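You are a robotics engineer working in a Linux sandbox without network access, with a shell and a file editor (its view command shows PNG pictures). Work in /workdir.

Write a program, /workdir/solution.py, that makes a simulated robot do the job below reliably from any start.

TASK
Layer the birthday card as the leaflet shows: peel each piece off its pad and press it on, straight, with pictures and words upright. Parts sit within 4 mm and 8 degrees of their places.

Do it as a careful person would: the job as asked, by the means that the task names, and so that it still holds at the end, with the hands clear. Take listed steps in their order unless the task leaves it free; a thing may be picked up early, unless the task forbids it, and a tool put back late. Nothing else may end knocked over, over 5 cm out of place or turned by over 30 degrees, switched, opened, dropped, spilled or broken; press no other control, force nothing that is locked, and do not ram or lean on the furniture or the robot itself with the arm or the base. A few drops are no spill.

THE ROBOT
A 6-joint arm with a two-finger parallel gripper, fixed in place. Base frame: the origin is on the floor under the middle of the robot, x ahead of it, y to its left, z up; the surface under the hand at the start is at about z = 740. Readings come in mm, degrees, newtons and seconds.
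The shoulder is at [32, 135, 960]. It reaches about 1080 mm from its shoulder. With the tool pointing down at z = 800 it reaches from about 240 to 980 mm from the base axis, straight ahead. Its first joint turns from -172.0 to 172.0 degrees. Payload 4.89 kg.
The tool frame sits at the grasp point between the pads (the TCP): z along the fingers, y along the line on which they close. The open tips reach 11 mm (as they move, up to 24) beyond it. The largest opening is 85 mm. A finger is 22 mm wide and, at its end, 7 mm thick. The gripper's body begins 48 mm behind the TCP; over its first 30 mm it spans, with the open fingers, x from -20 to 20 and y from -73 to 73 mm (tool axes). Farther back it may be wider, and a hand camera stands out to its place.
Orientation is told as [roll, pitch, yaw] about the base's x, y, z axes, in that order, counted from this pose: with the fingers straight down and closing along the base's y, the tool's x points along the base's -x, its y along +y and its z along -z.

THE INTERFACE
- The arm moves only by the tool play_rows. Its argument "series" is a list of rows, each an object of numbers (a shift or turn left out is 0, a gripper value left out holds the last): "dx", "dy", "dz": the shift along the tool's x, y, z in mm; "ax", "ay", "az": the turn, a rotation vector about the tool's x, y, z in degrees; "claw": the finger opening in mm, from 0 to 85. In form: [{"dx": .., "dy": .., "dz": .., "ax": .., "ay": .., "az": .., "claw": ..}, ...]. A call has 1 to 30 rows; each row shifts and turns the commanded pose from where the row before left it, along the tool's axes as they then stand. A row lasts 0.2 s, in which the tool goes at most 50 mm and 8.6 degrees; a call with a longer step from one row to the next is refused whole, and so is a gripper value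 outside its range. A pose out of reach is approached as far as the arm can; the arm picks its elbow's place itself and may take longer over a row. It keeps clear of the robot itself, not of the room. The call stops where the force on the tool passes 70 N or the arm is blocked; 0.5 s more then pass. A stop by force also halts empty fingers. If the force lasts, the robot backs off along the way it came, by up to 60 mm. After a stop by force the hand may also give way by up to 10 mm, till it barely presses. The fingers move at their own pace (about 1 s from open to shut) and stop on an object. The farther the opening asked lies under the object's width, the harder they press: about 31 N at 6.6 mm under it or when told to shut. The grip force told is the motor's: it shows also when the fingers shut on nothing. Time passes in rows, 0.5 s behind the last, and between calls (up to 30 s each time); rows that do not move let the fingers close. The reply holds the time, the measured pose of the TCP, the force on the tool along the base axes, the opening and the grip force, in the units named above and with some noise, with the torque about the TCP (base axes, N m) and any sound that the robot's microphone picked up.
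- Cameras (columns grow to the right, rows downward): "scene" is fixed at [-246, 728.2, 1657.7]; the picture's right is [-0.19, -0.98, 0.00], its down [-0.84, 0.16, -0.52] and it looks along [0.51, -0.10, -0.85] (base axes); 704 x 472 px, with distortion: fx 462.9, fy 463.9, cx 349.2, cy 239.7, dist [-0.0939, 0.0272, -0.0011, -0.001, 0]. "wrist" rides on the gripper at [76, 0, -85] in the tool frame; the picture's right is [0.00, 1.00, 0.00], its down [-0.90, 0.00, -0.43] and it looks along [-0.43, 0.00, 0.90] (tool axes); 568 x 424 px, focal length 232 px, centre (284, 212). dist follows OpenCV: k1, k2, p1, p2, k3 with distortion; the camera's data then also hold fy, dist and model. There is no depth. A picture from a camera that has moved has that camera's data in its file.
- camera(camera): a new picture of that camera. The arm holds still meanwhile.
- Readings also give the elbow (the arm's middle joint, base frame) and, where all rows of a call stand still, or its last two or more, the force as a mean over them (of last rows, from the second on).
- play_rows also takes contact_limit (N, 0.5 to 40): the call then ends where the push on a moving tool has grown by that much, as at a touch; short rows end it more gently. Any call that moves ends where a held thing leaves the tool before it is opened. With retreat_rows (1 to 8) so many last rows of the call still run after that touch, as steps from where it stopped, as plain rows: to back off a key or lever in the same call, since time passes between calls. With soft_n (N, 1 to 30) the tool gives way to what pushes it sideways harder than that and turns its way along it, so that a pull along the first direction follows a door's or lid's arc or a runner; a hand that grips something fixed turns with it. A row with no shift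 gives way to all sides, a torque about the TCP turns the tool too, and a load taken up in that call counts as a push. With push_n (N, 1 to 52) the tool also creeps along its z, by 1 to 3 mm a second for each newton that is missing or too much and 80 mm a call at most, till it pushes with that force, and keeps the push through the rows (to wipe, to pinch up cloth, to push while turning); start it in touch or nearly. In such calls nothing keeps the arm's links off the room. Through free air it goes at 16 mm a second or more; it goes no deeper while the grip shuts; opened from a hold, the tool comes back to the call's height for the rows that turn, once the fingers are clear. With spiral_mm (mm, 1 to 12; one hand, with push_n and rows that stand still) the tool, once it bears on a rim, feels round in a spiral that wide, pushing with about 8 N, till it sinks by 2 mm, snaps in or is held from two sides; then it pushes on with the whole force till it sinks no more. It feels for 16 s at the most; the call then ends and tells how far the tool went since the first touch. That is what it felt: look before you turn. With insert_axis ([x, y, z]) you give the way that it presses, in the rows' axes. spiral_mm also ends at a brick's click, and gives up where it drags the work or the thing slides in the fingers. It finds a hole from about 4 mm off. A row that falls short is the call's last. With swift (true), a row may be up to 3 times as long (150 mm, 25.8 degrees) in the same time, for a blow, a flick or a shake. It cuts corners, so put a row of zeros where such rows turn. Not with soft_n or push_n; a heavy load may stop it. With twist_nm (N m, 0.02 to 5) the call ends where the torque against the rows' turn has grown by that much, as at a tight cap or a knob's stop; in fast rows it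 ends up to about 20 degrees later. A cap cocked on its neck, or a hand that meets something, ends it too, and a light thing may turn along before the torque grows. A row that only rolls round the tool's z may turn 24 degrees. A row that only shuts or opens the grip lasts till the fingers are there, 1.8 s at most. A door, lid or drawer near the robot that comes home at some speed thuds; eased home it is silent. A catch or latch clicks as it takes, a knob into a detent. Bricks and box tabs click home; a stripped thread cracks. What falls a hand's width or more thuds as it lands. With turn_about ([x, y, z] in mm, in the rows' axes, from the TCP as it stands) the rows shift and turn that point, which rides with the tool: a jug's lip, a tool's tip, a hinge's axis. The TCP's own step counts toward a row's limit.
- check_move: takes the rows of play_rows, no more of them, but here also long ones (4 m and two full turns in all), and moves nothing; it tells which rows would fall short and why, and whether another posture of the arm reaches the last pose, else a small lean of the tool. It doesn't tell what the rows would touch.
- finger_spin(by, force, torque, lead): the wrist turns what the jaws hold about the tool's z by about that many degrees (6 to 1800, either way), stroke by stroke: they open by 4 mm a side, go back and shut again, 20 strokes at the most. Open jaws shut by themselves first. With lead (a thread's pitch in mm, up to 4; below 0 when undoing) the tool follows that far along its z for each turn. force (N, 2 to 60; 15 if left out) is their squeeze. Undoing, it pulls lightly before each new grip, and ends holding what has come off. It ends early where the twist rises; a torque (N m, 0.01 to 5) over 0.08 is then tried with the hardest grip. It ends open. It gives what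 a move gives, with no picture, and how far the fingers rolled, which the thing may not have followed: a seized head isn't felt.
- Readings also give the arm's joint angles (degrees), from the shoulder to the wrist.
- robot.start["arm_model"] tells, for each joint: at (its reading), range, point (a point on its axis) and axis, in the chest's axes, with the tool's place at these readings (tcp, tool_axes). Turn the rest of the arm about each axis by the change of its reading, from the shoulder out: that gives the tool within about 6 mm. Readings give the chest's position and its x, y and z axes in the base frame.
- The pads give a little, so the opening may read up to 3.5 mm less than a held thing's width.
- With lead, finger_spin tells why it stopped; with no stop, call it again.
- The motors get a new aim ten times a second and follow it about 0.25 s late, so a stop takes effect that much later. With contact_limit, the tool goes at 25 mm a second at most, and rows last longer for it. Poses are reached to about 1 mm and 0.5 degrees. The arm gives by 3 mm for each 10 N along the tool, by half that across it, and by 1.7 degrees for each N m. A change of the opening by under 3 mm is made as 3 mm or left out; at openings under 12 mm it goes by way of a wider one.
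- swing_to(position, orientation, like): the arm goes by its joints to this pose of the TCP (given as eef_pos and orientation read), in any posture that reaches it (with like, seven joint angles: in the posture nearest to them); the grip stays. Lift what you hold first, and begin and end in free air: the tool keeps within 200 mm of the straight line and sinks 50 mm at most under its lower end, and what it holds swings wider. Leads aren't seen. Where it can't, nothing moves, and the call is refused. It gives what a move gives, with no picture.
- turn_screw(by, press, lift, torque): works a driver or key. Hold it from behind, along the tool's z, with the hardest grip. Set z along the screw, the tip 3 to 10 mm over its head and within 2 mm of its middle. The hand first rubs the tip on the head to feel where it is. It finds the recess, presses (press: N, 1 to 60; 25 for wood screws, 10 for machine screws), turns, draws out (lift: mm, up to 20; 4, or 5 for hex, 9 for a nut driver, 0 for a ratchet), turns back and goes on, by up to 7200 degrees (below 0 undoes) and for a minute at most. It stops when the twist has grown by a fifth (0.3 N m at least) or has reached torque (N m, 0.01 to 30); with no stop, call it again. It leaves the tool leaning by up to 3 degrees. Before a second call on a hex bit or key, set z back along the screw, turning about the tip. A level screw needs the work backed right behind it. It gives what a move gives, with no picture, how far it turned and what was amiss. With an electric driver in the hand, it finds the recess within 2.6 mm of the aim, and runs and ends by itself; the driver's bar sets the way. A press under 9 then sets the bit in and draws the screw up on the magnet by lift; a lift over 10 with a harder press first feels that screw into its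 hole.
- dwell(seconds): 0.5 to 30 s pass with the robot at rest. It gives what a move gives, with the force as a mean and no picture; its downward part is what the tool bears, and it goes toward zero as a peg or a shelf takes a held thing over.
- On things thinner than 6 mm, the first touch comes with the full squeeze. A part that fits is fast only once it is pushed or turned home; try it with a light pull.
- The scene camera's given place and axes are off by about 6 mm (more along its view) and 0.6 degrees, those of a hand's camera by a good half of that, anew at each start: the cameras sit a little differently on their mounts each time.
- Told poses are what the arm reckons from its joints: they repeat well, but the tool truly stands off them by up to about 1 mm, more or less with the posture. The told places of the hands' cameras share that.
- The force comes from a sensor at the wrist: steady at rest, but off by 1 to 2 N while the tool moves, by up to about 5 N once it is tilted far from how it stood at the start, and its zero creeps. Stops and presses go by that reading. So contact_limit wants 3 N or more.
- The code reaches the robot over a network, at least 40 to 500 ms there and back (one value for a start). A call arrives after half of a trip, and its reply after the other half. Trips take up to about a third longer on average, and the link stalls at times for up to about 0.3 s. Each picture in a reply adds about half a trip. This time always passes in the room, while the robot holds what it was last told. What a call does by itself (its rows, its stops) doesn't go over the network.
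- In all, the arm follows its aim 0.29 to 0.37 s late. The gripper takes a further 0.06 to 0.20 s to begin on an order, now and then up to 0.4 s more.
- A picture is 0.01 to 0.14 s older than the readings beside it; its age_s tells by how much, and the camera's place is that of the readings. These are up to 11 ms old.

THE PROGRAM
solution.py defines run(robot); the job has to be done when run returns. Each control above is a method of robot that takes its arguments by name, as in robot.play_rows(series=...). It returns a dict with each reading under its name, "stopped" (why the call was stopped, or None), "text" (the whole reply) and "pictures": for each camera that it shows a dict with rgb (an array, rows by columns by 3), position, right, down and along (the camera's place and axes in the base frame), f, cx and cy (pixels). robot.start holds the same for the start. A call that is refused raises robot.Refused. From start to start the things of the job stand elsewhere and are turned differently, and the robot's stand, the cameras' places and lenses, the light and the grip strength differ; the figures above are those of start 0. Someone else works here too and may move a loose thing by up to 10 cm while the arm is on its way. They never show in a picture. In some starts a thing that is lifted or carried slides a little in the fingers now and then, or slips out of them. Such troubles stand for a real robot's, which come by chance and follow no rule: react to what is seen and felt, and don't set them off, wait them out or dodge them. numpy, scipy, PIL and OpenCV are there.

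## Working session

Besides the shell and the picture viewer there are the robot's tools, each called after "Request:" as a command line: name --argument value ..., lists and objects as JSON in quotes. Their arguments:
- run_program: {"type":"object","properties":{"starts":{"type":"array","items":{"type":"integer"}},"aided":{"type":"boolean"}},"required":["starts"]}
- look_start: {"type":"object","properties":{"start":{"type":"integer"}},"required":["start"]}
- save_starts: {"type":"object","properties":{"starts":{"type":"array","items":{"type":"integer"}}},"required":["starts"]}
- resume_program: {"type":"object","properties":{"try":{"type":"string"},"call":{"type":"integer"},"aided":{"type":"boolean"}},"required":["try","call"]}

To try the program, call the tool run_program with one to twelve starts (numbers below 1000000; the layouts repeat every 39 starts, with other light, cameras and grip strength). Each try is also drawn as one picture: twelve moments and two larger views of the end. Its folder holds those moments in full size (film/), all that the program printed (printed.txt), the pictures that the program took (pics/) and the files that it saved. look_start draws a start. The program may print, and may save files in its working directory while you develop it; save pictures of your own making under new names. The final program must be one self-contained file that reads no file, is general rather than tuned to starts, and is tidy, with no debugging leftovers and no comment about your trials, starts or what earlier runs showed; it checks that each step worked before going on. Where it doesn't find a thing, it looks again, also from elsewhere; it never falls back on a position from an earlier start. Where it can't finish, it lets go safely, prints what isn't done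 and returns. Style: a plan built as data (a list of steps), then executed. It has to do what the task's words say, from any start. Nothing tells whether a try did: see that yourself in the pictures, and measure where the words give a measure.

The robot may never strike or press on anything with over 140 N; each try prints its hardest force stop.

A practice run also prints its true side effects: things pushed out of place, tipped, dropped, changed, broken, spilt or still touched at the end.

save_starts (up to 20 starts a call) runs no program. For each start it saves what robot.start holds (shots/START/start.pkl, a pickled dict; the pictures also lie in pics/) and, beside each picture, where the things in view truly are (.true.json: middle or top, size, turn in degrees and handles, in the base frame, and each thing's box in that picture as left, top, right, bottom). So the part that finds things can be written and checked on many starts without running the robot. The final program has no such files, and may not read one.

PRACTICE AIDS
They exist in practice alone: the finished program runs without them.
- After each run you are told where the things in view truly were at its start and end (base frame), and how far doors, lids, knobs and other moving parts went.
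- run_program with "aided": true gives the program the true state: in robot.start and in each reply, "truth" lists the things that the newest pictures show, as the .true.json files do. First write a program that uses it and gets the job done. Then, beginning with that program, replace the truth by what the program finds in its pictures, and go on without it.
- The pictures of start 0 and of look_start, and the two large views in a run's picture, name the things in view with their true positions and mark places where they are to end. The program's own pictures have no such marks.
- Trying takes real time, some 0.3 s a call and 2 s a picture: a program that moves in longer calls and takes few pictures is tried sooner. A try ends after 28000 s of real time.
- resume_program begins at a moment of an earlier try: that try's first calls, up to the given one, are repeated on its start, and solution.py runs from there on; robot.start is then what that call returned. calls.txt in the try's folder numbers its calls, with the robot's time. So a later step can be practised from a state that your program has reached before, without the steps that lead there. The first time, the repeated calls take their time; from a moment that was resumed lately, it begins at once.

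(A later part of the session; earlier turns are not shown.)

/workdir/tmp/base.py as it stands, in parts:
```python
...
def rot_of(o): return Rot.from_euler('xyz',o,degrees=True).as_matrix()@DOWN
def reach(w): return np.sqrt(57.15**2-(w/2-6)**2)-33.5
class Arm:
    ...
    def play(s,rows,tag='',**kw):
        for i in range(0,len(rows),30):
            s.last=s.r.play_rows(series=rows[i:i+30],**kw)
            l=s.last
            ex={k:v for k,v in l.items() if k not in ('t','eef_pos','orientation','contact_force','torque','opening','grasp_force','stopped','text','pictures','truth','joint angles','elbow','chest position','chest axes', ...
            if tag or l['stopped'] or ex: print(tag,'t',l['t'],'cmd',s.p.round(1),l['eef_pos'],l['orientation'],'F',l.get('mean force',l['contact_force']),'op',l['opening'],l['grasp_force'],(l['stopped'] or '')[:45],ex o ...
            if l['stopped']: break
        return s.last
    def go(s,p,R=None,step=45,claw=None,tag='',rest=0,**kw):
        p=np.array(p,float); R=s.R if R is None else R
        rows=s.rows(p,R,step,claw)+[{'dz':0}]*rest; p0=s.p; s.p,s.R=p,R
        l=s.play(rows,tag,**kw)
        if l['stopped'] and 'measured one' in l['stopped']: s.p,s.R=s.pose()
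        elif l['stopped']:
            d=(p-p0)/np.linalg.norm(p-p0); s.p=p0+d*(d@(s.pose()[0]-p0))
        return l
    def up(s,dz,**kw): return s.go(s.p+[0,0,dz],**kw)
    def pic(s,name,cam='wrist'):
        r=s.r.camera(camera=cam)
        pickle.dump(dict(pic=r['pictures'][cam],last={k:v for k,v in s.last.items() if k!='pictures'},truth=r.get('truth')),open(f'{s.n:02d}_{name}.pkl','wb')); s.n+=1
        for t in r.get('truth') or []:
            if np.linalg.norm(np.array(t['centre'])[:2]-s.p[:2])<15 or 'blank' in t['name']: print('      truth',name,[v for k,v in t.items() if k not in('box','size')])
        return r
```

```bash
cd /workdir; cat $(ls -d runs/*|tail -1)/printed.txt | sed 's/cmd \[[^]]*\]//'
```

```text
===== 0
down t 7.0  [559.3, 404.5, 780.7] [-0.1, -0.1, -89.9] F [-0.09, -0.24, 0.11] op 66.4 0.1  
grip t 9.4  [558.9, 405.1, 781.2] [-0.1, 0.0, -89.9] F [-0.19, 0.12, 1.24] op 56.1 17.3  
      truth hover ['floral mat', [586.0, 230.0, 770.0], -90.0, 0, [768.0, 772.0]]
      truth hover ['penciled card blank', [575.0, 230.0, 760.0], -90.0, 0, [759.0, 761.0]]
touch t 16.6  [586.8, 229.8, 781.3] [0.0, -0.1, -89.9] F [-0.1, -0.3, 0.8] op 56.1 17.0 stopped in row 7: the force on the tool chang 
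open t 17.7  [586.8, 229.8, 781.2] [0.0, -0.1, -89.9] F [-0.18, -0.33, 0.43] op 64.0 0.0  
      truth left ['floral mat', [586.0, 230.0, 763.0], -90.0, 0, [761.0, 765.0]]
      truth left ['penciled card blank', [575.0, 230.0, 760.0], -90.0, 0, [759.0, 761.0]]
regrip t 22.9  [586.6, 229.4, 781.3] [0.0, -0.1, -89.9] F [-0.22, -0.2, 0.61] op 56.1 17.2  
pull t 24.8  [586.5, 229.5, 784.0] [0.0, -0.1, -89.9] F [-0.17, -0.03, -0.42] op 56.1 17.3  
      truth pulled ['floral mat', [586.0, 230.0, 766.0], -90.0, 0, [764.0, 768.0]]
      truth pulled ['penciled card blank', [575.0, 230.0, 763.0], -90.0, 0, [762.0, 764.0]]
touch top t 33.8  [586.6, 229.2, 789.6] [0.0, -0.1, -89.9] F [-0.4, -0.3, 0.7] op 14.3 0.0 stopped in row 9: the force on the tool chang 
press 0 t 35.7  [586.6, 229.2, 789.6] [0.0, -0.1, -89.9] F [-0.38, -0.34, 0.51] op 14.3 0.0  
regrip t 42.8  [586.6, 229.3, 781.8] [0.0, -0.1, -89.9] F [-0.41, -0.27, 1.45] op 56.1 17.6  
pull t 44.7  [586.5, 229.3, 784.1] [0.0, -0.1, -89.9] F [-0.26, 0.07, -0.45] op 56.1 16.3  
      truth pulled ['floral mat', [586.0, 230.0, 765.0], -90.0, 0, [763.0, 767.0]]
      truth pulled ['penciled card blank', [574.0, 230.0, 762.0], -90.0, 0, [761.0, 763.0]]
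touch top t 53.3  [586.5, 229.5, 789.6] [0.0, -0.1, -89.9] F [0.1, -0.1, 0.3] op 15.6 0.0 stopped in row 8: the force on the tool chang 
press 3 t 55.6  [586.6, 229.5, 789.5] [0.1, 0.0, -89.9] F [-1.77, -0.69, 7.25] op 15.6 0.1  
regrip t 62.7  [586.6, 229.4, 781.1] [0.1, -0.1, -89.9] F [-0.22, -0.54, 0.47] op 56.1 17.1  
pull t 64.6  [586.3, 229.3, 784.3] [0.1, -0.1, -89.9] F [-0.23, -0.32, -0.87] op 56.1 17.2  
      truth pulled ['floral mat', [586.0, 230.0, 766.0], -90.0, 0, [764.0, 768.0]]
      truth pulled ['penciled card blank', [574.0, 230.0, 763.0], -90.0, 0, [762.0, 764.0]]
touch top t 73.2  [586.6, 229.6, 789.6] [0.1, -0.1, -89.9] F [-0.1, -0.3, 0.2] op 15.6 0.0 stopped in row 8: the force on the tool chang 
press 8 t 76.5  [587.8, 229.5, 789.2] [0.2, 0.0, -89.9] F [-3.11, -1.28, 18.82] op 14.7 0.0  
regrip t 83.6  [587.0, 229.4, 781.3] [0.1, 0.0, -89.9] F [-0.55, -0.3, 0.45] op 56.1 17.5  
pull t 85.5  [586.8, 229.6, 784.5] [0.1, 0.0, -89.9] F [-0.3, -0.36, -0.01] op 56.1 17.0  
      truth pulled ['floral mat', [586.0, 230.0, 766.0], -90.0, 0, [764.0, 768.0]]
      truth pulled ['penciled card blank', [575.0, 230.0, 760.0], -90.0, 0, [759.0, 761.0]]
touch top t 94.1  [586.9, 229.3, 789.4] [0.1, 0.0, -89.9] F [-0.3, -0.3, 0.5] op 15.2 0.0 stopped in row 8: the force on the tool chang 
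press 14 t 98.6  [588.8, 229.2, 789.3] [0.0, 0.0, -89.9] F [-3.69, -2.25, 32.17] op 15.2 0.8  
regrip t 105.5  [587.0, 229.5, 781.5] [0.0, 0.0, -89.9] F [-0.32, -0.36, 0.21] op 56.1 17.9  
pull t 107.4  [586.8, 229.3, 784.3] [0.0, 0.0, -89.9] F [-0.35, -0.49, -0.64] op 56.1 16.6  
      truth pulled ['floral mat', [586.0, 230.0, 766.0], -90.0, 0, [764.0, 768.0]]
      truth pulled ['penciled card blank', [575.0, 230.0, 763.0], -90.0, 0, [762.0, 764.0]]
      truth end ['floral mat', [587.0, 230.0, 763.0], -90.0, 0, [761.0, 765.0]]
      truth end ['penciled card blank', [575.0, 230.0, 760.0], -90.0, 0, [759.0, 761.0]]
===== 1
down t 115.4  [659.3, 404.5, 782.6] [0.0, 0.0, -89.9] F [-0.54, -0.33, 0.07] op 58.3 0.1  
grip t 117.8  [659.4, 404.5, 782.9] [0.1, 0.0, -89.9] F [-0.2, -0.35, 0.25] op 48.0 17.7  
      truth hover ['floral mat', [587.0, 230.0, 763.0], -90.0, 0, [761.0, 765.0]]
      truth hover ['dandelion tile', [587.0, 230.0, 774.0], -90.0, 0, [772.0, 776.0]]
      truth hover ['penciled card blank', [575.0, 230.0, 760.0], -90.0, 0, [759.0, 761.0]]
touch t 125.1  [586.9, 229.6, 786.9] [0.1, 0.0, -89.9] F [-0.3, -0.1, 0.3] op 48.0 17.0 stopped in row 7: the force on the tool chang 
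open t 126.4  [586.9, 229.6, 786.9] [0.1, 0.0, -89.9] F [-0.29, -0.29, 0.34] op 56.1 0.1  
      truth left ['floral mat', [587.0, 230.0, 763.0], -90.0, 0, [761.0, 765.0]]
      truth left ['dandelion tile', [587.0, 230.0, 767.0], -90.0, 0, [765.0, 769.0]]
      truth left ['penciled card blank', [575.0, 230.0, 760.0], -90.0, 0, [759.0, 761.0]]
regrip t 131.5  [586.9, 229.3, 786.7] [0.1, 0.0, -89.9] F [-0.46, -0.19, 0.4] op 48.0 17.0  
pull t 133.4  [586.8, 228.9, 789.8] [0.0, 0.0, -89.9] F [-0.39, -0.13, -0.14] op 48.0 17.2  
      truth pulled ['floral mat', [587.0, 230.0, 763.0], -90.0, 0, [761.0, 765.0]]
      truth pulled ['dandelion tile', [586.0, 230.0, 770.0], -90.0, 0, [768.0, 772.0]]
      truth pulled ['penciled card blank', [575.0, 230.0, 760.0], -90.0, 0, [759.0, 761.0]]
touch top t 141.8  [586.8, 229.0, 793.5] [0.1, 0.0, -89.9] F [0.0, -0.3, 0.7] op 14.7 0.0 stopped in row 8: the force on the tool chang 
press 0 t 143.7  [586.9, 229.0, 793.5] [0.1, 0.0, -89.9] F [-0.19, -0.22, 0.45] op 14.7 0.0  
regrip t 150.2  [587.0, 229.1, 787.1] [0.1, 0.0, -89.9] F [-0.53, -0.49, 0.67] op 48.0 17.2  
pull t 152.1  [586.8, 228.9, 789.8] [0.1, 0.0, -89.9] F [-0.59, -0.7, -0.43] op 48.0 17.2  
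      truth pulled ['floral mat', [587.0, 230.0, 766.0], -90.0, 0, [764.0, 768.0]]
      truth pulled ['dandelion tile', [586.0, 230.0, 770.0], -90.0, 0, [768.0, 772.0]]
      truth pulled ['penciled card blank', [575.0, 230.0, 763.0], -90.0, 0, [762.0, 764.0]]
touch top t 161.1  [586.9, 229.0, 793.6] [0.1, 0.0, -89.9] F [-0.3, -0.4, 0.9] op 15.2 0.0 stopped in row 8: the force on the tool chang 
press 3 t 163.4  [587.2, 229.1, 793.5] [0.1, 0.0, -89.9] F [-1.57, -0.78, 7.42] op 15.2 0.2  
regrip t 169.9  [586.8, 229.4, 786.6] [0.1, 0.0, -89.9] F [-0.36, -0.42, 0.38] op 48.0 17.3  
pull t 171.8  [586.6, 229.2, 789.8] [0.1, 0.0, -89.9] F [-0.52, -0.15, -0.07] op 48.0 16.8  
      truth pulled ['floral mat', [586.0, 230.0, 763.0], -90.0, 0, [761.0, 765.0]]
      truth pulled ['dandelion tile', [586.0, 230.0, 770.0], -90.0, 0, [768.0, 772.0]]
      truth pulled ['penciled card blank', [575.0, 230.0, 760.0], -90.0, 0, [759.0, 761.0]]
touch top t 180.4  [586.7, 229.5, 793.6] [0.1, 0.0, -89.9] F [-0.3, -0.2, 0.8] op 15.2 0.1 stopped in row 8: the force on the tool chang 
press 8 t 183.7  [587.5, 229.5, 793.4] [0.1, 0.1, -89.9] F [-4.11, -0.97, 19.44] op 15.6 0.8  
regrip t 190.2  [587.0, 229.3, 787.4] [0.1, 0.0, -89.9] F [-0.22, -0.1, 0.47] op 48.0 16.8  
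pull t 192.1  [587.0, 229.3, 790.0] [0.1, 0.0, -89.9] F [-0.35, -0.48, -0.21] op 48.0 17.6  
      truth pulled ['floral mat', [587.0, 230.0, 766.0], -90.0, 0, [764.0, 768.0]]
      truth pulled ['dandelion tile', [587.0, 230.0, 770.0], -90.0, 0, [768.0, 772.0]]
      truth pulled ['penciled card blank', [575.0, 230.0, 763.0], -90.0, 0, [762.0, 764.0]]
touch top t 200.5  [587.3, 229.1, 793.7] [0.1, 0.0, -89.9] F [-0.5, -0.2, 0.9] op 15.2 0.1 stopped in row 8: the force on the tool chang 
press 14 t 205.6  [588.5, 229.6, 792.9] [0.0, 0.1, -89.8] F [-5.05, -1.46, 32.16] op 13.2 3.1  
 t 206.6  [586.8, 229.0, 807.1] [-0.2, 0.1, -89.8] F [-0.6, -0.3, 0.4] op 15.2 0.1 stopped in row 1: the held thing left the too 
regrip t 212.2  [586.9, 230.3, 786.7] [-0.2, 0.1, -89.8] F [-0.36, -0.33, 0.99] op 48.0 17.1  
pull t 214.1  [586.9, 230.2, 789.0] [-0.2, 0.1, -89.8] F [-0.67, -0.04, 0.28] op 48.0 16.8  
      truth pulled ['floral mat', [587.0, 230.0, 763.0], -90.0, 0, [761.0, 765.0]]
      truth pulled ['dandelion tile', [586.0, 230.0, 769.0], -90.0, 0, [767.0, 771.0]]
      truth pulled ['penciled card blank', [575.0, 230.0, 760.0], -90.0, 0, [759.0, 761.0]]
      truth end ['floral mat', [587.0, 230.0, 763.0], -90.0, 0, [761.0, 765.0]]
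      truth end ['dandelion tile', [586.0, 230.0, 767.0], -90.0, 0, [765.0, 769.0]]
      truth end ['penciled card blank', [575.0, 230.0, 760.0], -90.0, 0, [759.0, 761.0]]
===== 2
down t 223.5  [559.0, 486.7, 780.8] [-0.2, 0.1, -89.8] F [-0.17, -0.46, 0.34] op 66.4 0.1  
grip t 225.9  [559.2, 486.9, 781.6] [0.2, -0.1, -89.8] F [-0.07, -0.64, 1.87] op 56.1 17.6  
      truth hover ['floral mat', [559.0, 287.0, 769.0], -90.0, 0, [767.0, 771.0]]
      truth hover ['penciled card blank', [575.0, 230.0, 760.0], -90.0, 0, [759.0, 761.0]]
touch t 233.1  [559.6, 286.0, 781.4] [0.2, -0.2, -89.8] F [-0.1, -0.4, 1.1] op 56.1 16.7 stopped in row 6: the force on the tool chang 
open t 234.4  [559.6, 286.0, 781.3] [0.2, -0.2, -89.8] F [-0.24, -0.38, 0.9] op 64.0 0.0  
      truth left ['floral mat', [559.0, 287.0, 763.0], -89.0, 0, [761.0, 765.0]]
      truth left ['penciled card blank', [575.0, 230.0, 760.0], -90.0, 0, [759.0, 761.0]]
regrip t 239.6  [559.3, 286.3, 781.4] [0.1, -0.2, -89.8] F [-0.25, -0.31, 0.91] op 56.1 17.2  
pull t 241.5  [559.1, 286.0, 784.5] [0.1, -0.2, -89.8] F [-0.02, -0.14, -0.08] op 56.1 17.1  
      truth pulled ['floral mat', [559.0, 287.0, 766.0], -90.0, 0, [764.0, 768.0]]
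      truth pulled ['penciled card blank', [575.0, 230.0, 760.0], -90.0, 0, [759.0, 761.0]]
touch top t 250.1  [559.1, 286.3, 789.7] [0.1, -0.2, -89.8] F [-0.2, -0.6, 0.6] op 15.2 0.0 stopped in row 8: the force on the tool chang 
press 8 t 254.0  [560.6, 286.2, 789.3] [0.1, 0.0, -89.8] F [-3.05, -1.93, 18.75] op 15.2 0.0  
regrip t 260.5  [559.2, 286.2, 781.2] [0.1, 0.0, -89.8] F [-0.39, -0.11, 0.58] op 56.1 17.2  
pull t 262.4  [559.3, 286.0, 784.7] [0.1, 0.0, -89.8] F [-0.33, -0.28, 0.01] op 56.1 16.7  
      truth pulled ['floral mat', [559.0, 287.0, 766.0], -90.0, 0, [764.0, 768.0]]
      truth pulled ['penciled card blank', [575.0, 230.0, 760.0], -90.0, 0, [759.0, 761.0]]
      truth end ['floral mat', [559.0, 287.0, 763.0], -90.0, 0, [761.0, 765.0]]
      truth end ['penciled card blank', [575.0, 230.0, 760.0], -90.0, 0, [759.0, 761.0]]
```

```bash
cd /workdir
cat tmp/base.py > solution.py; cat >> solution.py <<'E'
def run(robot):
    a=Arm(robot)
    f=[t for t in robot.start['truth'] if 'foil' in t['name']][0]
    y=f['yaw']; u=np.array([np.cos(np.radians(y)),np.sin(np.radians(y)),0]); v=np.array([-u[1],u[0],0])
    c=np.array(f['centre'])+75*u-90*v; c[2]=0
    P=lambda a,b,z: c+a*u+b*v+[0,0,z]
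    R=rot_of([0,0,y])
    a.go(P(0,-55,900),R)
    ds=[None]*5+[0]*4+[3]*4+[8]*4+[None]*2
    for k,(src,dst,w,z) in enumerate([((-175,-70),(0,-43),56,761),((-175,30),(0,-43),48,765)]):
        print('>=====',k)
        r=reach(w)
        a.go(P(*src,790+r),R,claw=w+10)
        a.go(P(*src,762+r),step=8,rest=2)
        a.play([{'claw':w+3},{'claw':w-3}])
        a.go(P(*src,780+r),step=4); 
        a.go(P(*dst,780+r),step=25)
        a.go(P(*dst,z+5+r),step=8)
        a.up(-10,step=1,contact_limit=4)
        z0=a.p.copy()
        a.play([{'claw':w+8}]); a.up(20); a.pic('left')
        for d in ds:
            F=None
            if d is not None:
                a.play([{'claw':15}]); a.go(P(*dst,z+8+reach(15)),step=8); a.up(-10,step=.7,contact_limit=3)
                F=a.up(-d,step=1,rest=3)['mean force']; a.go(z0+[0,0,20]); a.play([{'claw':w+8}])
            a.go(z0+[0,0,1],step=4); G=a.play([{'claw':w+3},{'claw':w-3},{'dz':0},{'dz':0}])
            l=a.up(4,step=1); t=robot.camera(camera='wrist')['truth']
            cz=lambda T:[x['centre'] for x in T if 'blank' in x['name']]
            print('>',d,F,'grip',G['eef_pos'],G['contact_force'],'card',cz(l['truth']),cz(t))
            a.go(z0+[0,0,1],step=1); a.play([{'claw':w+8}]); a.up(20)
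        a.play([{'claw':15}]); a.go(P(*dst,z+8+reach(15)),step=8); a.up(-10,step=.7,contact_limit=3); a.up(20)
E
```

```text
(no output)
```

Request:
run_program --starts '[23]' --aided true

```text
start 23: the program ran to its end; ended at 611 s after 439 calls; force stops 0; side effects: none; picture: runs/008_start23/film.png
truly, at the start (base frame, mm): floral mat middle [560.0, 405.0, 766.0], turned -90.0 degrees; dandelion tile middle [660.0, 405.0, 766.0], turned -90.0 degrees; floral mat middle [560.0, 487.0, 766.0], turned -90.0 degrees; dandelion tile middle [660.0, 487.0, 766.0], turned -90.0 degrees; floral mat middle [560.0, 569.0, 766.0], turned -90.0 degrees; dandelion tile middle [660.0, 569.0, 766.0], turned -90.0 degrees; mug topper middle [660.0, -25.0, 766.0], turned -90.0 degrees; purple butterfly topper middle [660.0, 55.0, 766.0], turned -90.0 degrees; yellow butterfly topper middle [660.0, -105.0, 766.0], turned -90.0 degrees; champagne foil strip middle [720.0, 305.0, 766.0], turned -90.0 degrees; sentiment strip middle [720.0, 155.0, 766.0], turned -90.0 degrees; paper rose middle [560.0, 55.0, 769.0], turned -90.0 degrees; paper rose middle [560.0, -5.0, 769.0], turned -90.0 degrees; resin bow middle [560.0, -85.0, 768.0], turned -90.0 degrees; penciled card blank middle [575.0, 230.0, 760.0], turned -90.0 degrees
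truly, at the end (base frame, mm): floral mat middle [585.0, 234.0, 764.0], turned -90.0 degrees; dandelion tile middle [585.0, 232.0, 768.0], turned -90.0 degrees; floral mat middle [560.0, 487.0, 766.0], turned -90.0 degrees; dandelion tile middle [660.0, 487.0, 766.0], turned -90.0 degrees; floral mat middle [560.0, 569.0, 766.0], turned -90.0 degrees; dandelion tile middle [660.0, 569.0, 766.0], turned -90.0 degrees; purple butterfly topper middle [660.0, 55.0, 766.0], turned -90.0 degrees; champagne foil strip middle [720.0, 305.0, 766.0], turned -90.0 degrees; sentiment strip middle [720.0, 155.0, 766.0], turned -90.0 degrees; paper rose middle [560.0, 55.0, 769.0], turned -90.0 degrees; resin bow middle [560.0, -85.0, 768.0], turned -90.0 degrees; penciled card blank middle [575.0, 234.0, 761.0], turned -90.0 degrees; card making board middle [630.0, 230.0, 752.0], turned -90.0 degrees; birthday card leaflet middle [915.0, 246.0, 873.0], turned -92.0 degrees
5.0, 232.0, 765.0]]
 t 477.6 cmd [587.  230.  786.6] [587.0, 229.2, 794.7] [0.0, -0.2, -89.8] F [-0.2, 0.1, 0.4] op 15.2 0.0 stopped in row 7: the force on the tool chang 
> 3 [-1.78, -0.52, 7.08] grip [586.8, 229.2, 788.6] [-0.2, 0.0, 0.1] card [[575.0, 232.0, 765.0]] [[575.0, 232.0, 765.0]]
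 t 496.1 cmd [587.  230.  786.6] [587.0, 229.1, 794.8] [0.0, -0.2, -89.8] F [-0.1, 0.3, 0.3] op 15.2 0.2 stopped in row 5: the force on the tool chang 
> 3 [-1.59, -0.29, 7.11] grip [587.1, 228.7, 789.1] [-0.2, 0.2, 0.2] card [[575.0, 232.0, 764.0]] [[575.0, 232.0, 764.0]]
 t 513.8 cmd [587.  230.  786.6] [587.0, 228.9, 794.6] [0.0, -0.2, -89.8] F [0.1, 0.0, 0.6] op 15.2 0.0 stopped in row 5: the force on the tool chang 
 t 524.3 cmd [587.  230.  792.8] [586.4, 229.6, 792.3] [-0.2, -0.1, -89.8] F [0.2, 0.3, -0.4] op 45.1 0.1 stopped in row 4: the held thing left the too 
> 8 [-3.89, -1.76, 18.88] grip [587.5, 229.6, 791.5] [0.3, -0.1, 7.1] card [[574.0, 233.0, 761.0]] [[574.0, 233.0, 761.0]]
 t 533.2 cmd [587.  230.  786.6] [587.0, 229.9, 794.8] [-0.4, 0.0, -89.7] F [-0.2, 0.3, 1.0] op 14.7 0.0 stopped in row 7: the force on the tool chang 
 t 542.6 cmd [587.  230.  788.8] [587.2, 229.7, 791.7] [-0.5, -0.1, -89.7] F [0.05, 0.18, 3.91] op 45.5 0.0 stopped in row 4: the held thing left the too 
> 8 [-1.72, -0.95, 19.04] grip [587.2, 229.7, 791.7] [1.2, 0.4, 1.8] card [[574.0, 233.0, 761.0]] [[574.0, 233.0, 761.0]]
 t 553.0 cmd [587.  230.  786.6] [586.6, 229.5, 794.9] [-0.5, -0.1, -89.6] F [-0.1, 0.4, 0.9] op 15.2 0.0 stopped in row 10: the force on the tool chan 
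 t 562.4 cmd [587.  230.  788.8] [588.1, 229.9, 791.9] [-0.6, -0.2, -89.6] F [-0.88, 0.22, 5.09] op 44.9 0.0 stopped in row 3: the held thing left the too 
> 8 [-2.02, -2.44, 16.91] grip [588.1, 229.9, 791.9] [1.4, 0.0, 1.5] card [[574.0, 233.0, 761.0]] [[574.0, 233.0, 761.0]]
 t 572.9 cmd [587.  230.  786.6] [587.9, 229.7, 794.8] [-0.5, -0.2, -89.6] F [0.1, 0.1, 0.9] op 14.7 0.0 stopped in row 11: the force on the tool chan 
> 8 [-0.84, -1.32, 18.43] grip [587.2, 229.8, 790.9] [-3.1, 0.1, 6.1] card [[576.0, 234.0, 761.0]] [[576.0, 234.0, 761.0]]
> None None grip [587.0, 230.1, 790.8] [-1.7, 0.1, 6.1] card [[576.0, 234.0, 761.0]] [[576.0, 234.0, 761.0]]
> None None grip [587.0, 230.0, 790.9] [-2.5, 0.2, 5.8] card [[576.0, 234.0, 761.0]] [[576.0, 234.0, 761.0]]
 t 610.2 cmd [587.  230.  786.6] [587.7, 229.5, 794.8] [-0.7, -0.3, -89.5] F [0.0, 0.0, 0.7] op 15.2 0.0 stopped in row 5: the force on the tool chang
```

```bash
cd /workdir; grep '^>' $(ls -d runs/*|tail -1)/printed.txt
```

```text
>===== 0
> None None grip [586.6, 229.5, 782.5] [-0.1, -0.2, 0.2] card [[575.0, 230.0, 760.0]] [[575.0, 230.0, 760.0]]
> None None grip [586.6, 229.3, 782.5] [-0.3, -0.4, 0.8] card [[575.0, 230.0, 764.0]] [[575.0, 230.0, 764.0]]
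> None None grip [586.6, 229.4, 782.5] [-0.1, -0.5, 1.0] card [[575.0, 230.0, 764.0]] [[575.0, 230.0, 764.0]]
> None None grip [586.5, 229.3, 782.6] [-0.6, -0.3, 0.8] card [[576.0, 231.0, 764.0]] [[576.0, 231.0, 764.0]]
> None None grip [586.8, 229.3, 782.2] [-0.2, -0.3, 0.4] card [[575.0, 231.0, 764.0]] [[575.0, 231.0, 764.0]]
> 0 [-0.27, -0.25, 0.21] grip [586.2, 229.5, 782.5] [-0.4, -0.4, 0.4] card [[575.0, 231.0, 764.0]] [[575.0, 231.0, 764.0]]
> 0 [-0.66, -0.65, 0.5] grip [586.5, 229.6, 782.5] [-0.3, -0.5, 0.4] card [[575.0, 231.0, 765.0]] [[575.0, 231.0, 765.0]]
> 0 [-0.21, -0.21, 0.37] grip [586.5, 229.1, 782.3] [-0.7, -0.1, 0.2] card [[576.0, 232.0, 765.0]] [[576.0, 232.0, 765.0]]
> 0 [-0.49, -0.47, 0.49] grip [586.9, 229.3, 782.2] [-0.2, -0.5, 0.0] card [[575.0, 231.0, 761.0]] [[575.0, 231.0, 761.0]]
> 3 [-2.09, -1.3, 7.73] grip [586.3, 229.3, 782.7] [-0.4, -0.2, 0.2] card [[575.0, 232.0, 765.0]] [[575.0, 232.0, 765.0]]
> 3 [-2.24, -0.98, 7.33] grip [586.8, 229.5, 782.2] [-0.6, -0.2, 0.3] card [[575.0, 232.0, 765.0]] [[575.0, 232.0, 765.0]]
> 3 [-2.22, -0.97, 7.74] grip [586.8, 229.4, 782.2] [-0.2, -0.4, 0.3] card [[575.0, 232.0, 765.0]] [[575.0, 232.0, 765.0]]
> 3 [-2.31, -1.08, 7.98] grip [586.7, 229.3, 782.2] [-0.4, -0.5, 0.5] card [[575.0, 232.0, 765.0]] [[575.0, 232.0, 765.0]]
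> 8 [-4.97, -1.87, 19.81] grip [587.0, 229.2, 782.3] [-0.6, -0.7, 0.5] card [[575.0, 232.0, 761.0]] [[575.0, 232.0, 761.0]]
> 8 [-4.8, -1.79, 19.77] grip [586.3, 229.5, 782.2] [-0.1, -0.6, 0.5] card [[575.0, 232.0, 765.0]] [[575.0, 232.0, 765.0]]
> 8 [-4.67, -1.83, 19.64] grip [586.8, 229.6, 782.4] [-0.5, 0.1, 0.9] card [[575.0, 232.0, 765.0]] [[575.0, 232.0, 765.0]]
> 8 [-4.62, -2.04, 19.58] grip [587.0, 229.4, 782.5] [-0.2, -0.2, 0.6] card [[575.0, 232.0, 765.0]] [[575.0, 232.0, 765.0]]
> None None grip [586.5, 229.2, 782.6] [-0.3, 0.0, 0.8] card [[576.0, 232.0, 764.0]] [[576.0, 232.0, 764.0]]
> None None grip [586.9, 229.5, 782.3] [-0.6, -0.1, 0.1] card [[575.0, 232.0, 765.0]] [[575.0, 232.0, 765.0]]
>===== 1
> None None grip [587.0, 229.1, 788.9] [-0.3, 0.0, 0.4] card [[575.0, 232.0, 761.0]] [[575.0, 232.0, 761.0]]
> None None grip [586.9, 229.0, 789.1] [-0.2, -0.4, 0.3] card [[575.0, 232.0, 764.0]] [[575.0, 232.0, 764.0]]
> None None grip [587.2, 229.4, 788.2] [-0.5, -0.1, 0.7] card [[576.0, 232.0, 765.0]] [[576.0, 232.0, 765.0]]
> None None grip [587.0, 229.5, 788.8] [-0.7, -0.3, 0.4] card [[576.0, 232.0, 765.0]] [[576.0, 232.0, 765.0]]
> None None grip [586.6, 229.3, 789.0] [-0.4, -0.1, 0.5] card [[575.0, 232.0, 765.0]] [[575.0, 232.0, 765.0]]
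> 0 [-0.41, -0.12, 0.77] grip [586.6, 228.9, 788.7] [-0.2, -0.1, 0.7] card [[576.0, 233.0, 765.0]] [[576.0, 233.0, 765.0]]
> 0 [-0.42, 0.05, 0.72] grip [586.7, 229.6, 788.8] [-0.1, -0.3, 0.3] card [[575.0, 232.0, 765.0]] [[575.0, 232.0, 765.0]]
> 0 [-0.29, -0.3, 1.07] grip [586.9, 229.2, 788.6] [-0.4, 0.2, 0.1] card [[576.0, 232.0, 765.0]] [[576.0, 232.0, 765.0]]
> 0 [-0.41, -0.24, 0.5] grip [586.7, 229.0, 788.5] [0.1, 0.1, 0.2] card [[576.0, 233.0, 765.0]] [[576.0, 233.0, 765.0]]
> 3 [-0.74, -0.52, 6.83] grip [587.4, 229.2, 788.5] [0.3, -0.1, 0.3] card [[576.0, 232.0, 761.0]] [[576.0, 232.0, 761.0]]
> 3 [-1.73, -0.45, 7.41] grip [586.8, 229.5, 789.0] [-0.4, 0.1, 0.1] card [[575.0, 232.0, 765.0]] [[575.0, 232.0, 765.0]]
> 3 [-1.78, -0.52, 7.08] grip [586.8, 229.2, 788.6] [-0.2, 0.0, 0.1] card [[575.0, 232.0, 765.0]] [[575.0, 232.0, 765.0]]
> 3 [-1.59, -0.29, 7.11] grip [587.1, 228.7, 789.1] [-0.2, 0.2, 0.2] card [[575.0, 232.0, 764.0]] [[575.0, 232.0, 764.0]]
> 8 [-3.89, -1.76, 18.88] grip [587.5, 229.6, 791.5] [0.3, -0.1, 7.1] card [[574.0, 233.0, 761.0]] [[574.0, 233.0, 761.0]]
> 8 [-1.72, -0.95, 19.04] grip [587.2, 229.7, 791.7] [1.2, 0.4, 1.8] card [[574.0, 233.0, 761.0]] [[574.0, 233.0, 761.0]]
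> 8 [-2.02, -2.44, 16.91] grip [588.1, 229.9, 791.9] [1.4, 0.0, 1.5] card [[574.0, 233.0, 761.0]] [[574.0, 233.0, 761.0]]
> 8 [-0.84, -1.32, 18.43] grip [587.2, 229.8, 790.9] [-3.1, 0.1, 6.1] card [[576.0, 234.0, 761.0]] [[576.0, 234.0, 761.0]]
> None None grip [587.0, 230.1, 790.8] [-1.7, 0.1, 6.1] card [[576.0, 234.0, 761.0]] [[576.0, 234.0, 761.0]]
> None None grip [587.0, 230.0, 790.9] [-2.5, 0.2, 5.8] card [[576.0, 234.0, 761.0]] [[576.0, 234.0, 761.0]]
```

```bash
cd /workdir
cat tmp/base.py > solution.py; cat >> solution.py <<'E'
from scipy.optimize import least_squares
def elbow(m,p,R,q0):
    def fk(q):
        p=np.array(m['tcp']);R=np.array(m['tool_axes']).T
        for i in range(6,-1,-1):
            r=Rot.from_rotvec(np.array(m['axis'][i])*np.radians(q[i]-m['at'][i])).as_matrix();o=np.array(m['point'][i])
            p=o+r@(p-o);R=r@R
        return p+[0,0,960],R
    def f(q):
        a,b=fk(q);return np.r_[a-p,300*Rot.from_matrix(b@R.T).as_rotvec()]
    r=least_squares(f,q0,max_nfev=40);return r.x[3] if r.cost<.1 else 0
PLAN=[('floral',(-175,-70),(56,12),56,0),('floral',(-257,-70),(0,12),56,0),('floral',(-339,-70),(-56,12),56,0),
('dand',(-175,30),(56,12),48,4),('dand',(-257,30),(0,12),48,4),('dand',(-339,30),(-56,12),48,4),
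('purple',(175,30),(-56,6),26,8),('mug',(255,30),(0,12),39,8),('yellow',(335,30),(56,6),26,8),
('foil',(-75,90),(0,-41),26,0),('sent',(75,90),(0,-41),19,4),('bow',(315,-70),(0,52),39,0),('rose',(175,-70),(-73,-41),20,0),('rose',(235,-70),(73,-41),20,0)]
def run(robot):
    a=Arm(robot)
    f=[t for t in robot.start['truth'] if 'foil' in t['name']][0]
    y=f['yaw']; u=np.array([np.cos(np.radians(y)),np.sin(np.radians(y)),0]); v=np.array([-u[1],u[0],0])
    c=np.array(f['centre'])+75*u-90*v; c[2]=0
    P=lambda a,b,z: c+a*u+b*v+[0,0,z]
    B=lambda d: np.round([d@u,d@v,d[2]],1).tolist()
    def near(name,p): return min([t for t in a.last['truth'] if name in t['name']],key=lambda t:np.linalg.norm((t['centre']-p)[:2]))
    def rel(name):
        t=near(name,a.p); return B(np.array(t['centre'])-a.last['eef_pos']),t['yaw']-y,t['tilt'],a.last['opening'],a.last['grasp_force']
    a.go(P(0,-55,900),rot_of([0,0,y]))
    print(robot.check_move(series=[{'dy':600}])); print(robot.check_move(series=[{'dy':60}]))
    for name,src,dst,w,z in PLAN:
        t=near(name,P(*src,0)); s=np.array(t['centre']); s[2]=0
        if np.linalg.norm(s-P(*src,0))>2: print('> MOVED',name,B(s-c),t['yaw']-y,t['tilt'],t['centre'][2]); continue
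        yaw=y; lean=0; off=np.zeros(3); depth=2.5
        if name=='bow': yaw=y+90; off=2.5*v; depth=0
        if name=='rose': depth=1
        if name=='dand' and elbow(robot.start['arm_model'],s+[0,0,815],rot_of([0,0,yaw]),a.last['joint angles'])<18:
            yaw=y+90; w=42
            while elbow(robot.start['arm_model'],s+[0,0,790]-rot_of([0,-lean,yaw])[:,2]*22,rot_of([0,-lean,yaw]),a.last['joint angles'])<18: lean+=2
            depth=3.5-11*np.sin(np.radians(lean))
        R=rot_of([0,-lean,yaw]); off=off-R[:,2]*reach(w)
        d=P(dst[0],dst[1]-55,0)+off; s=s+off
        a.go(s+[0,0,790],R,claw=w+12)
        a.go(s+[0,0,764-depth],step=8,rest=1)
        a.play([{'claw':w+3},{'claw':w-3}]); log=[rel(name)]
        a.go(s+[0,0,782],step=4); log.append(rel(name))
        if not a.last['stopped']: a.go(d+[0,0,782],step=25); log.append(rel(name))
        if not a.last['stopped']: a.go(d+[0,0,761+z+4],step=6); log.append(rel(name))
        if a.last['stopped'] or a.last['grasp_force']<5:
            print('> LOST',name,log,'tcp',B(a.p-c),[(B(t['centre']-c),t['yaw']-y,t['tilt']) for t in a.last['truth'] if name in t['name']]); a.up(10); continue
        a.up(-10,step=1,contact_limit=3); log.append(rel(name))
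        a.play([{'claw':w+7}]); t=near(name,a.p); e0=B(t['centre']-P(dst[0],dst[1]-55,0))
        a.up(16); a.go(P(dst[0],dst[1]-55,761+z+14+reach(0)),rot_of([0,0,yaw]),claw=0); a.play([{'claw':0}])
        a.up(-16,step=1,contact_limit=3); top=a.p[2]-reach(0); a.up(-4,step=1,rest=3); F=a.last['mean force']; a.go([*a.p[:2],815])
        t=near(name,a.p)
        ch=max(np.abs(np.array(l[0])-log[0][0]).max() for l in log)>1.6 or max(abs(l[1])+l[2] for l in log)>2
        print('>',name,lean,'op',log[0][3:],'rel',e0,'end',B(t['centre']-P(dst[0],dst[1]-55,0)),t['yaw']-y,t['tilt'],'top',round(top,1),F[2],('SLID',log) if ch else '')
    a.up(100); a.pic('end')
E
```

```text
(no output)
```

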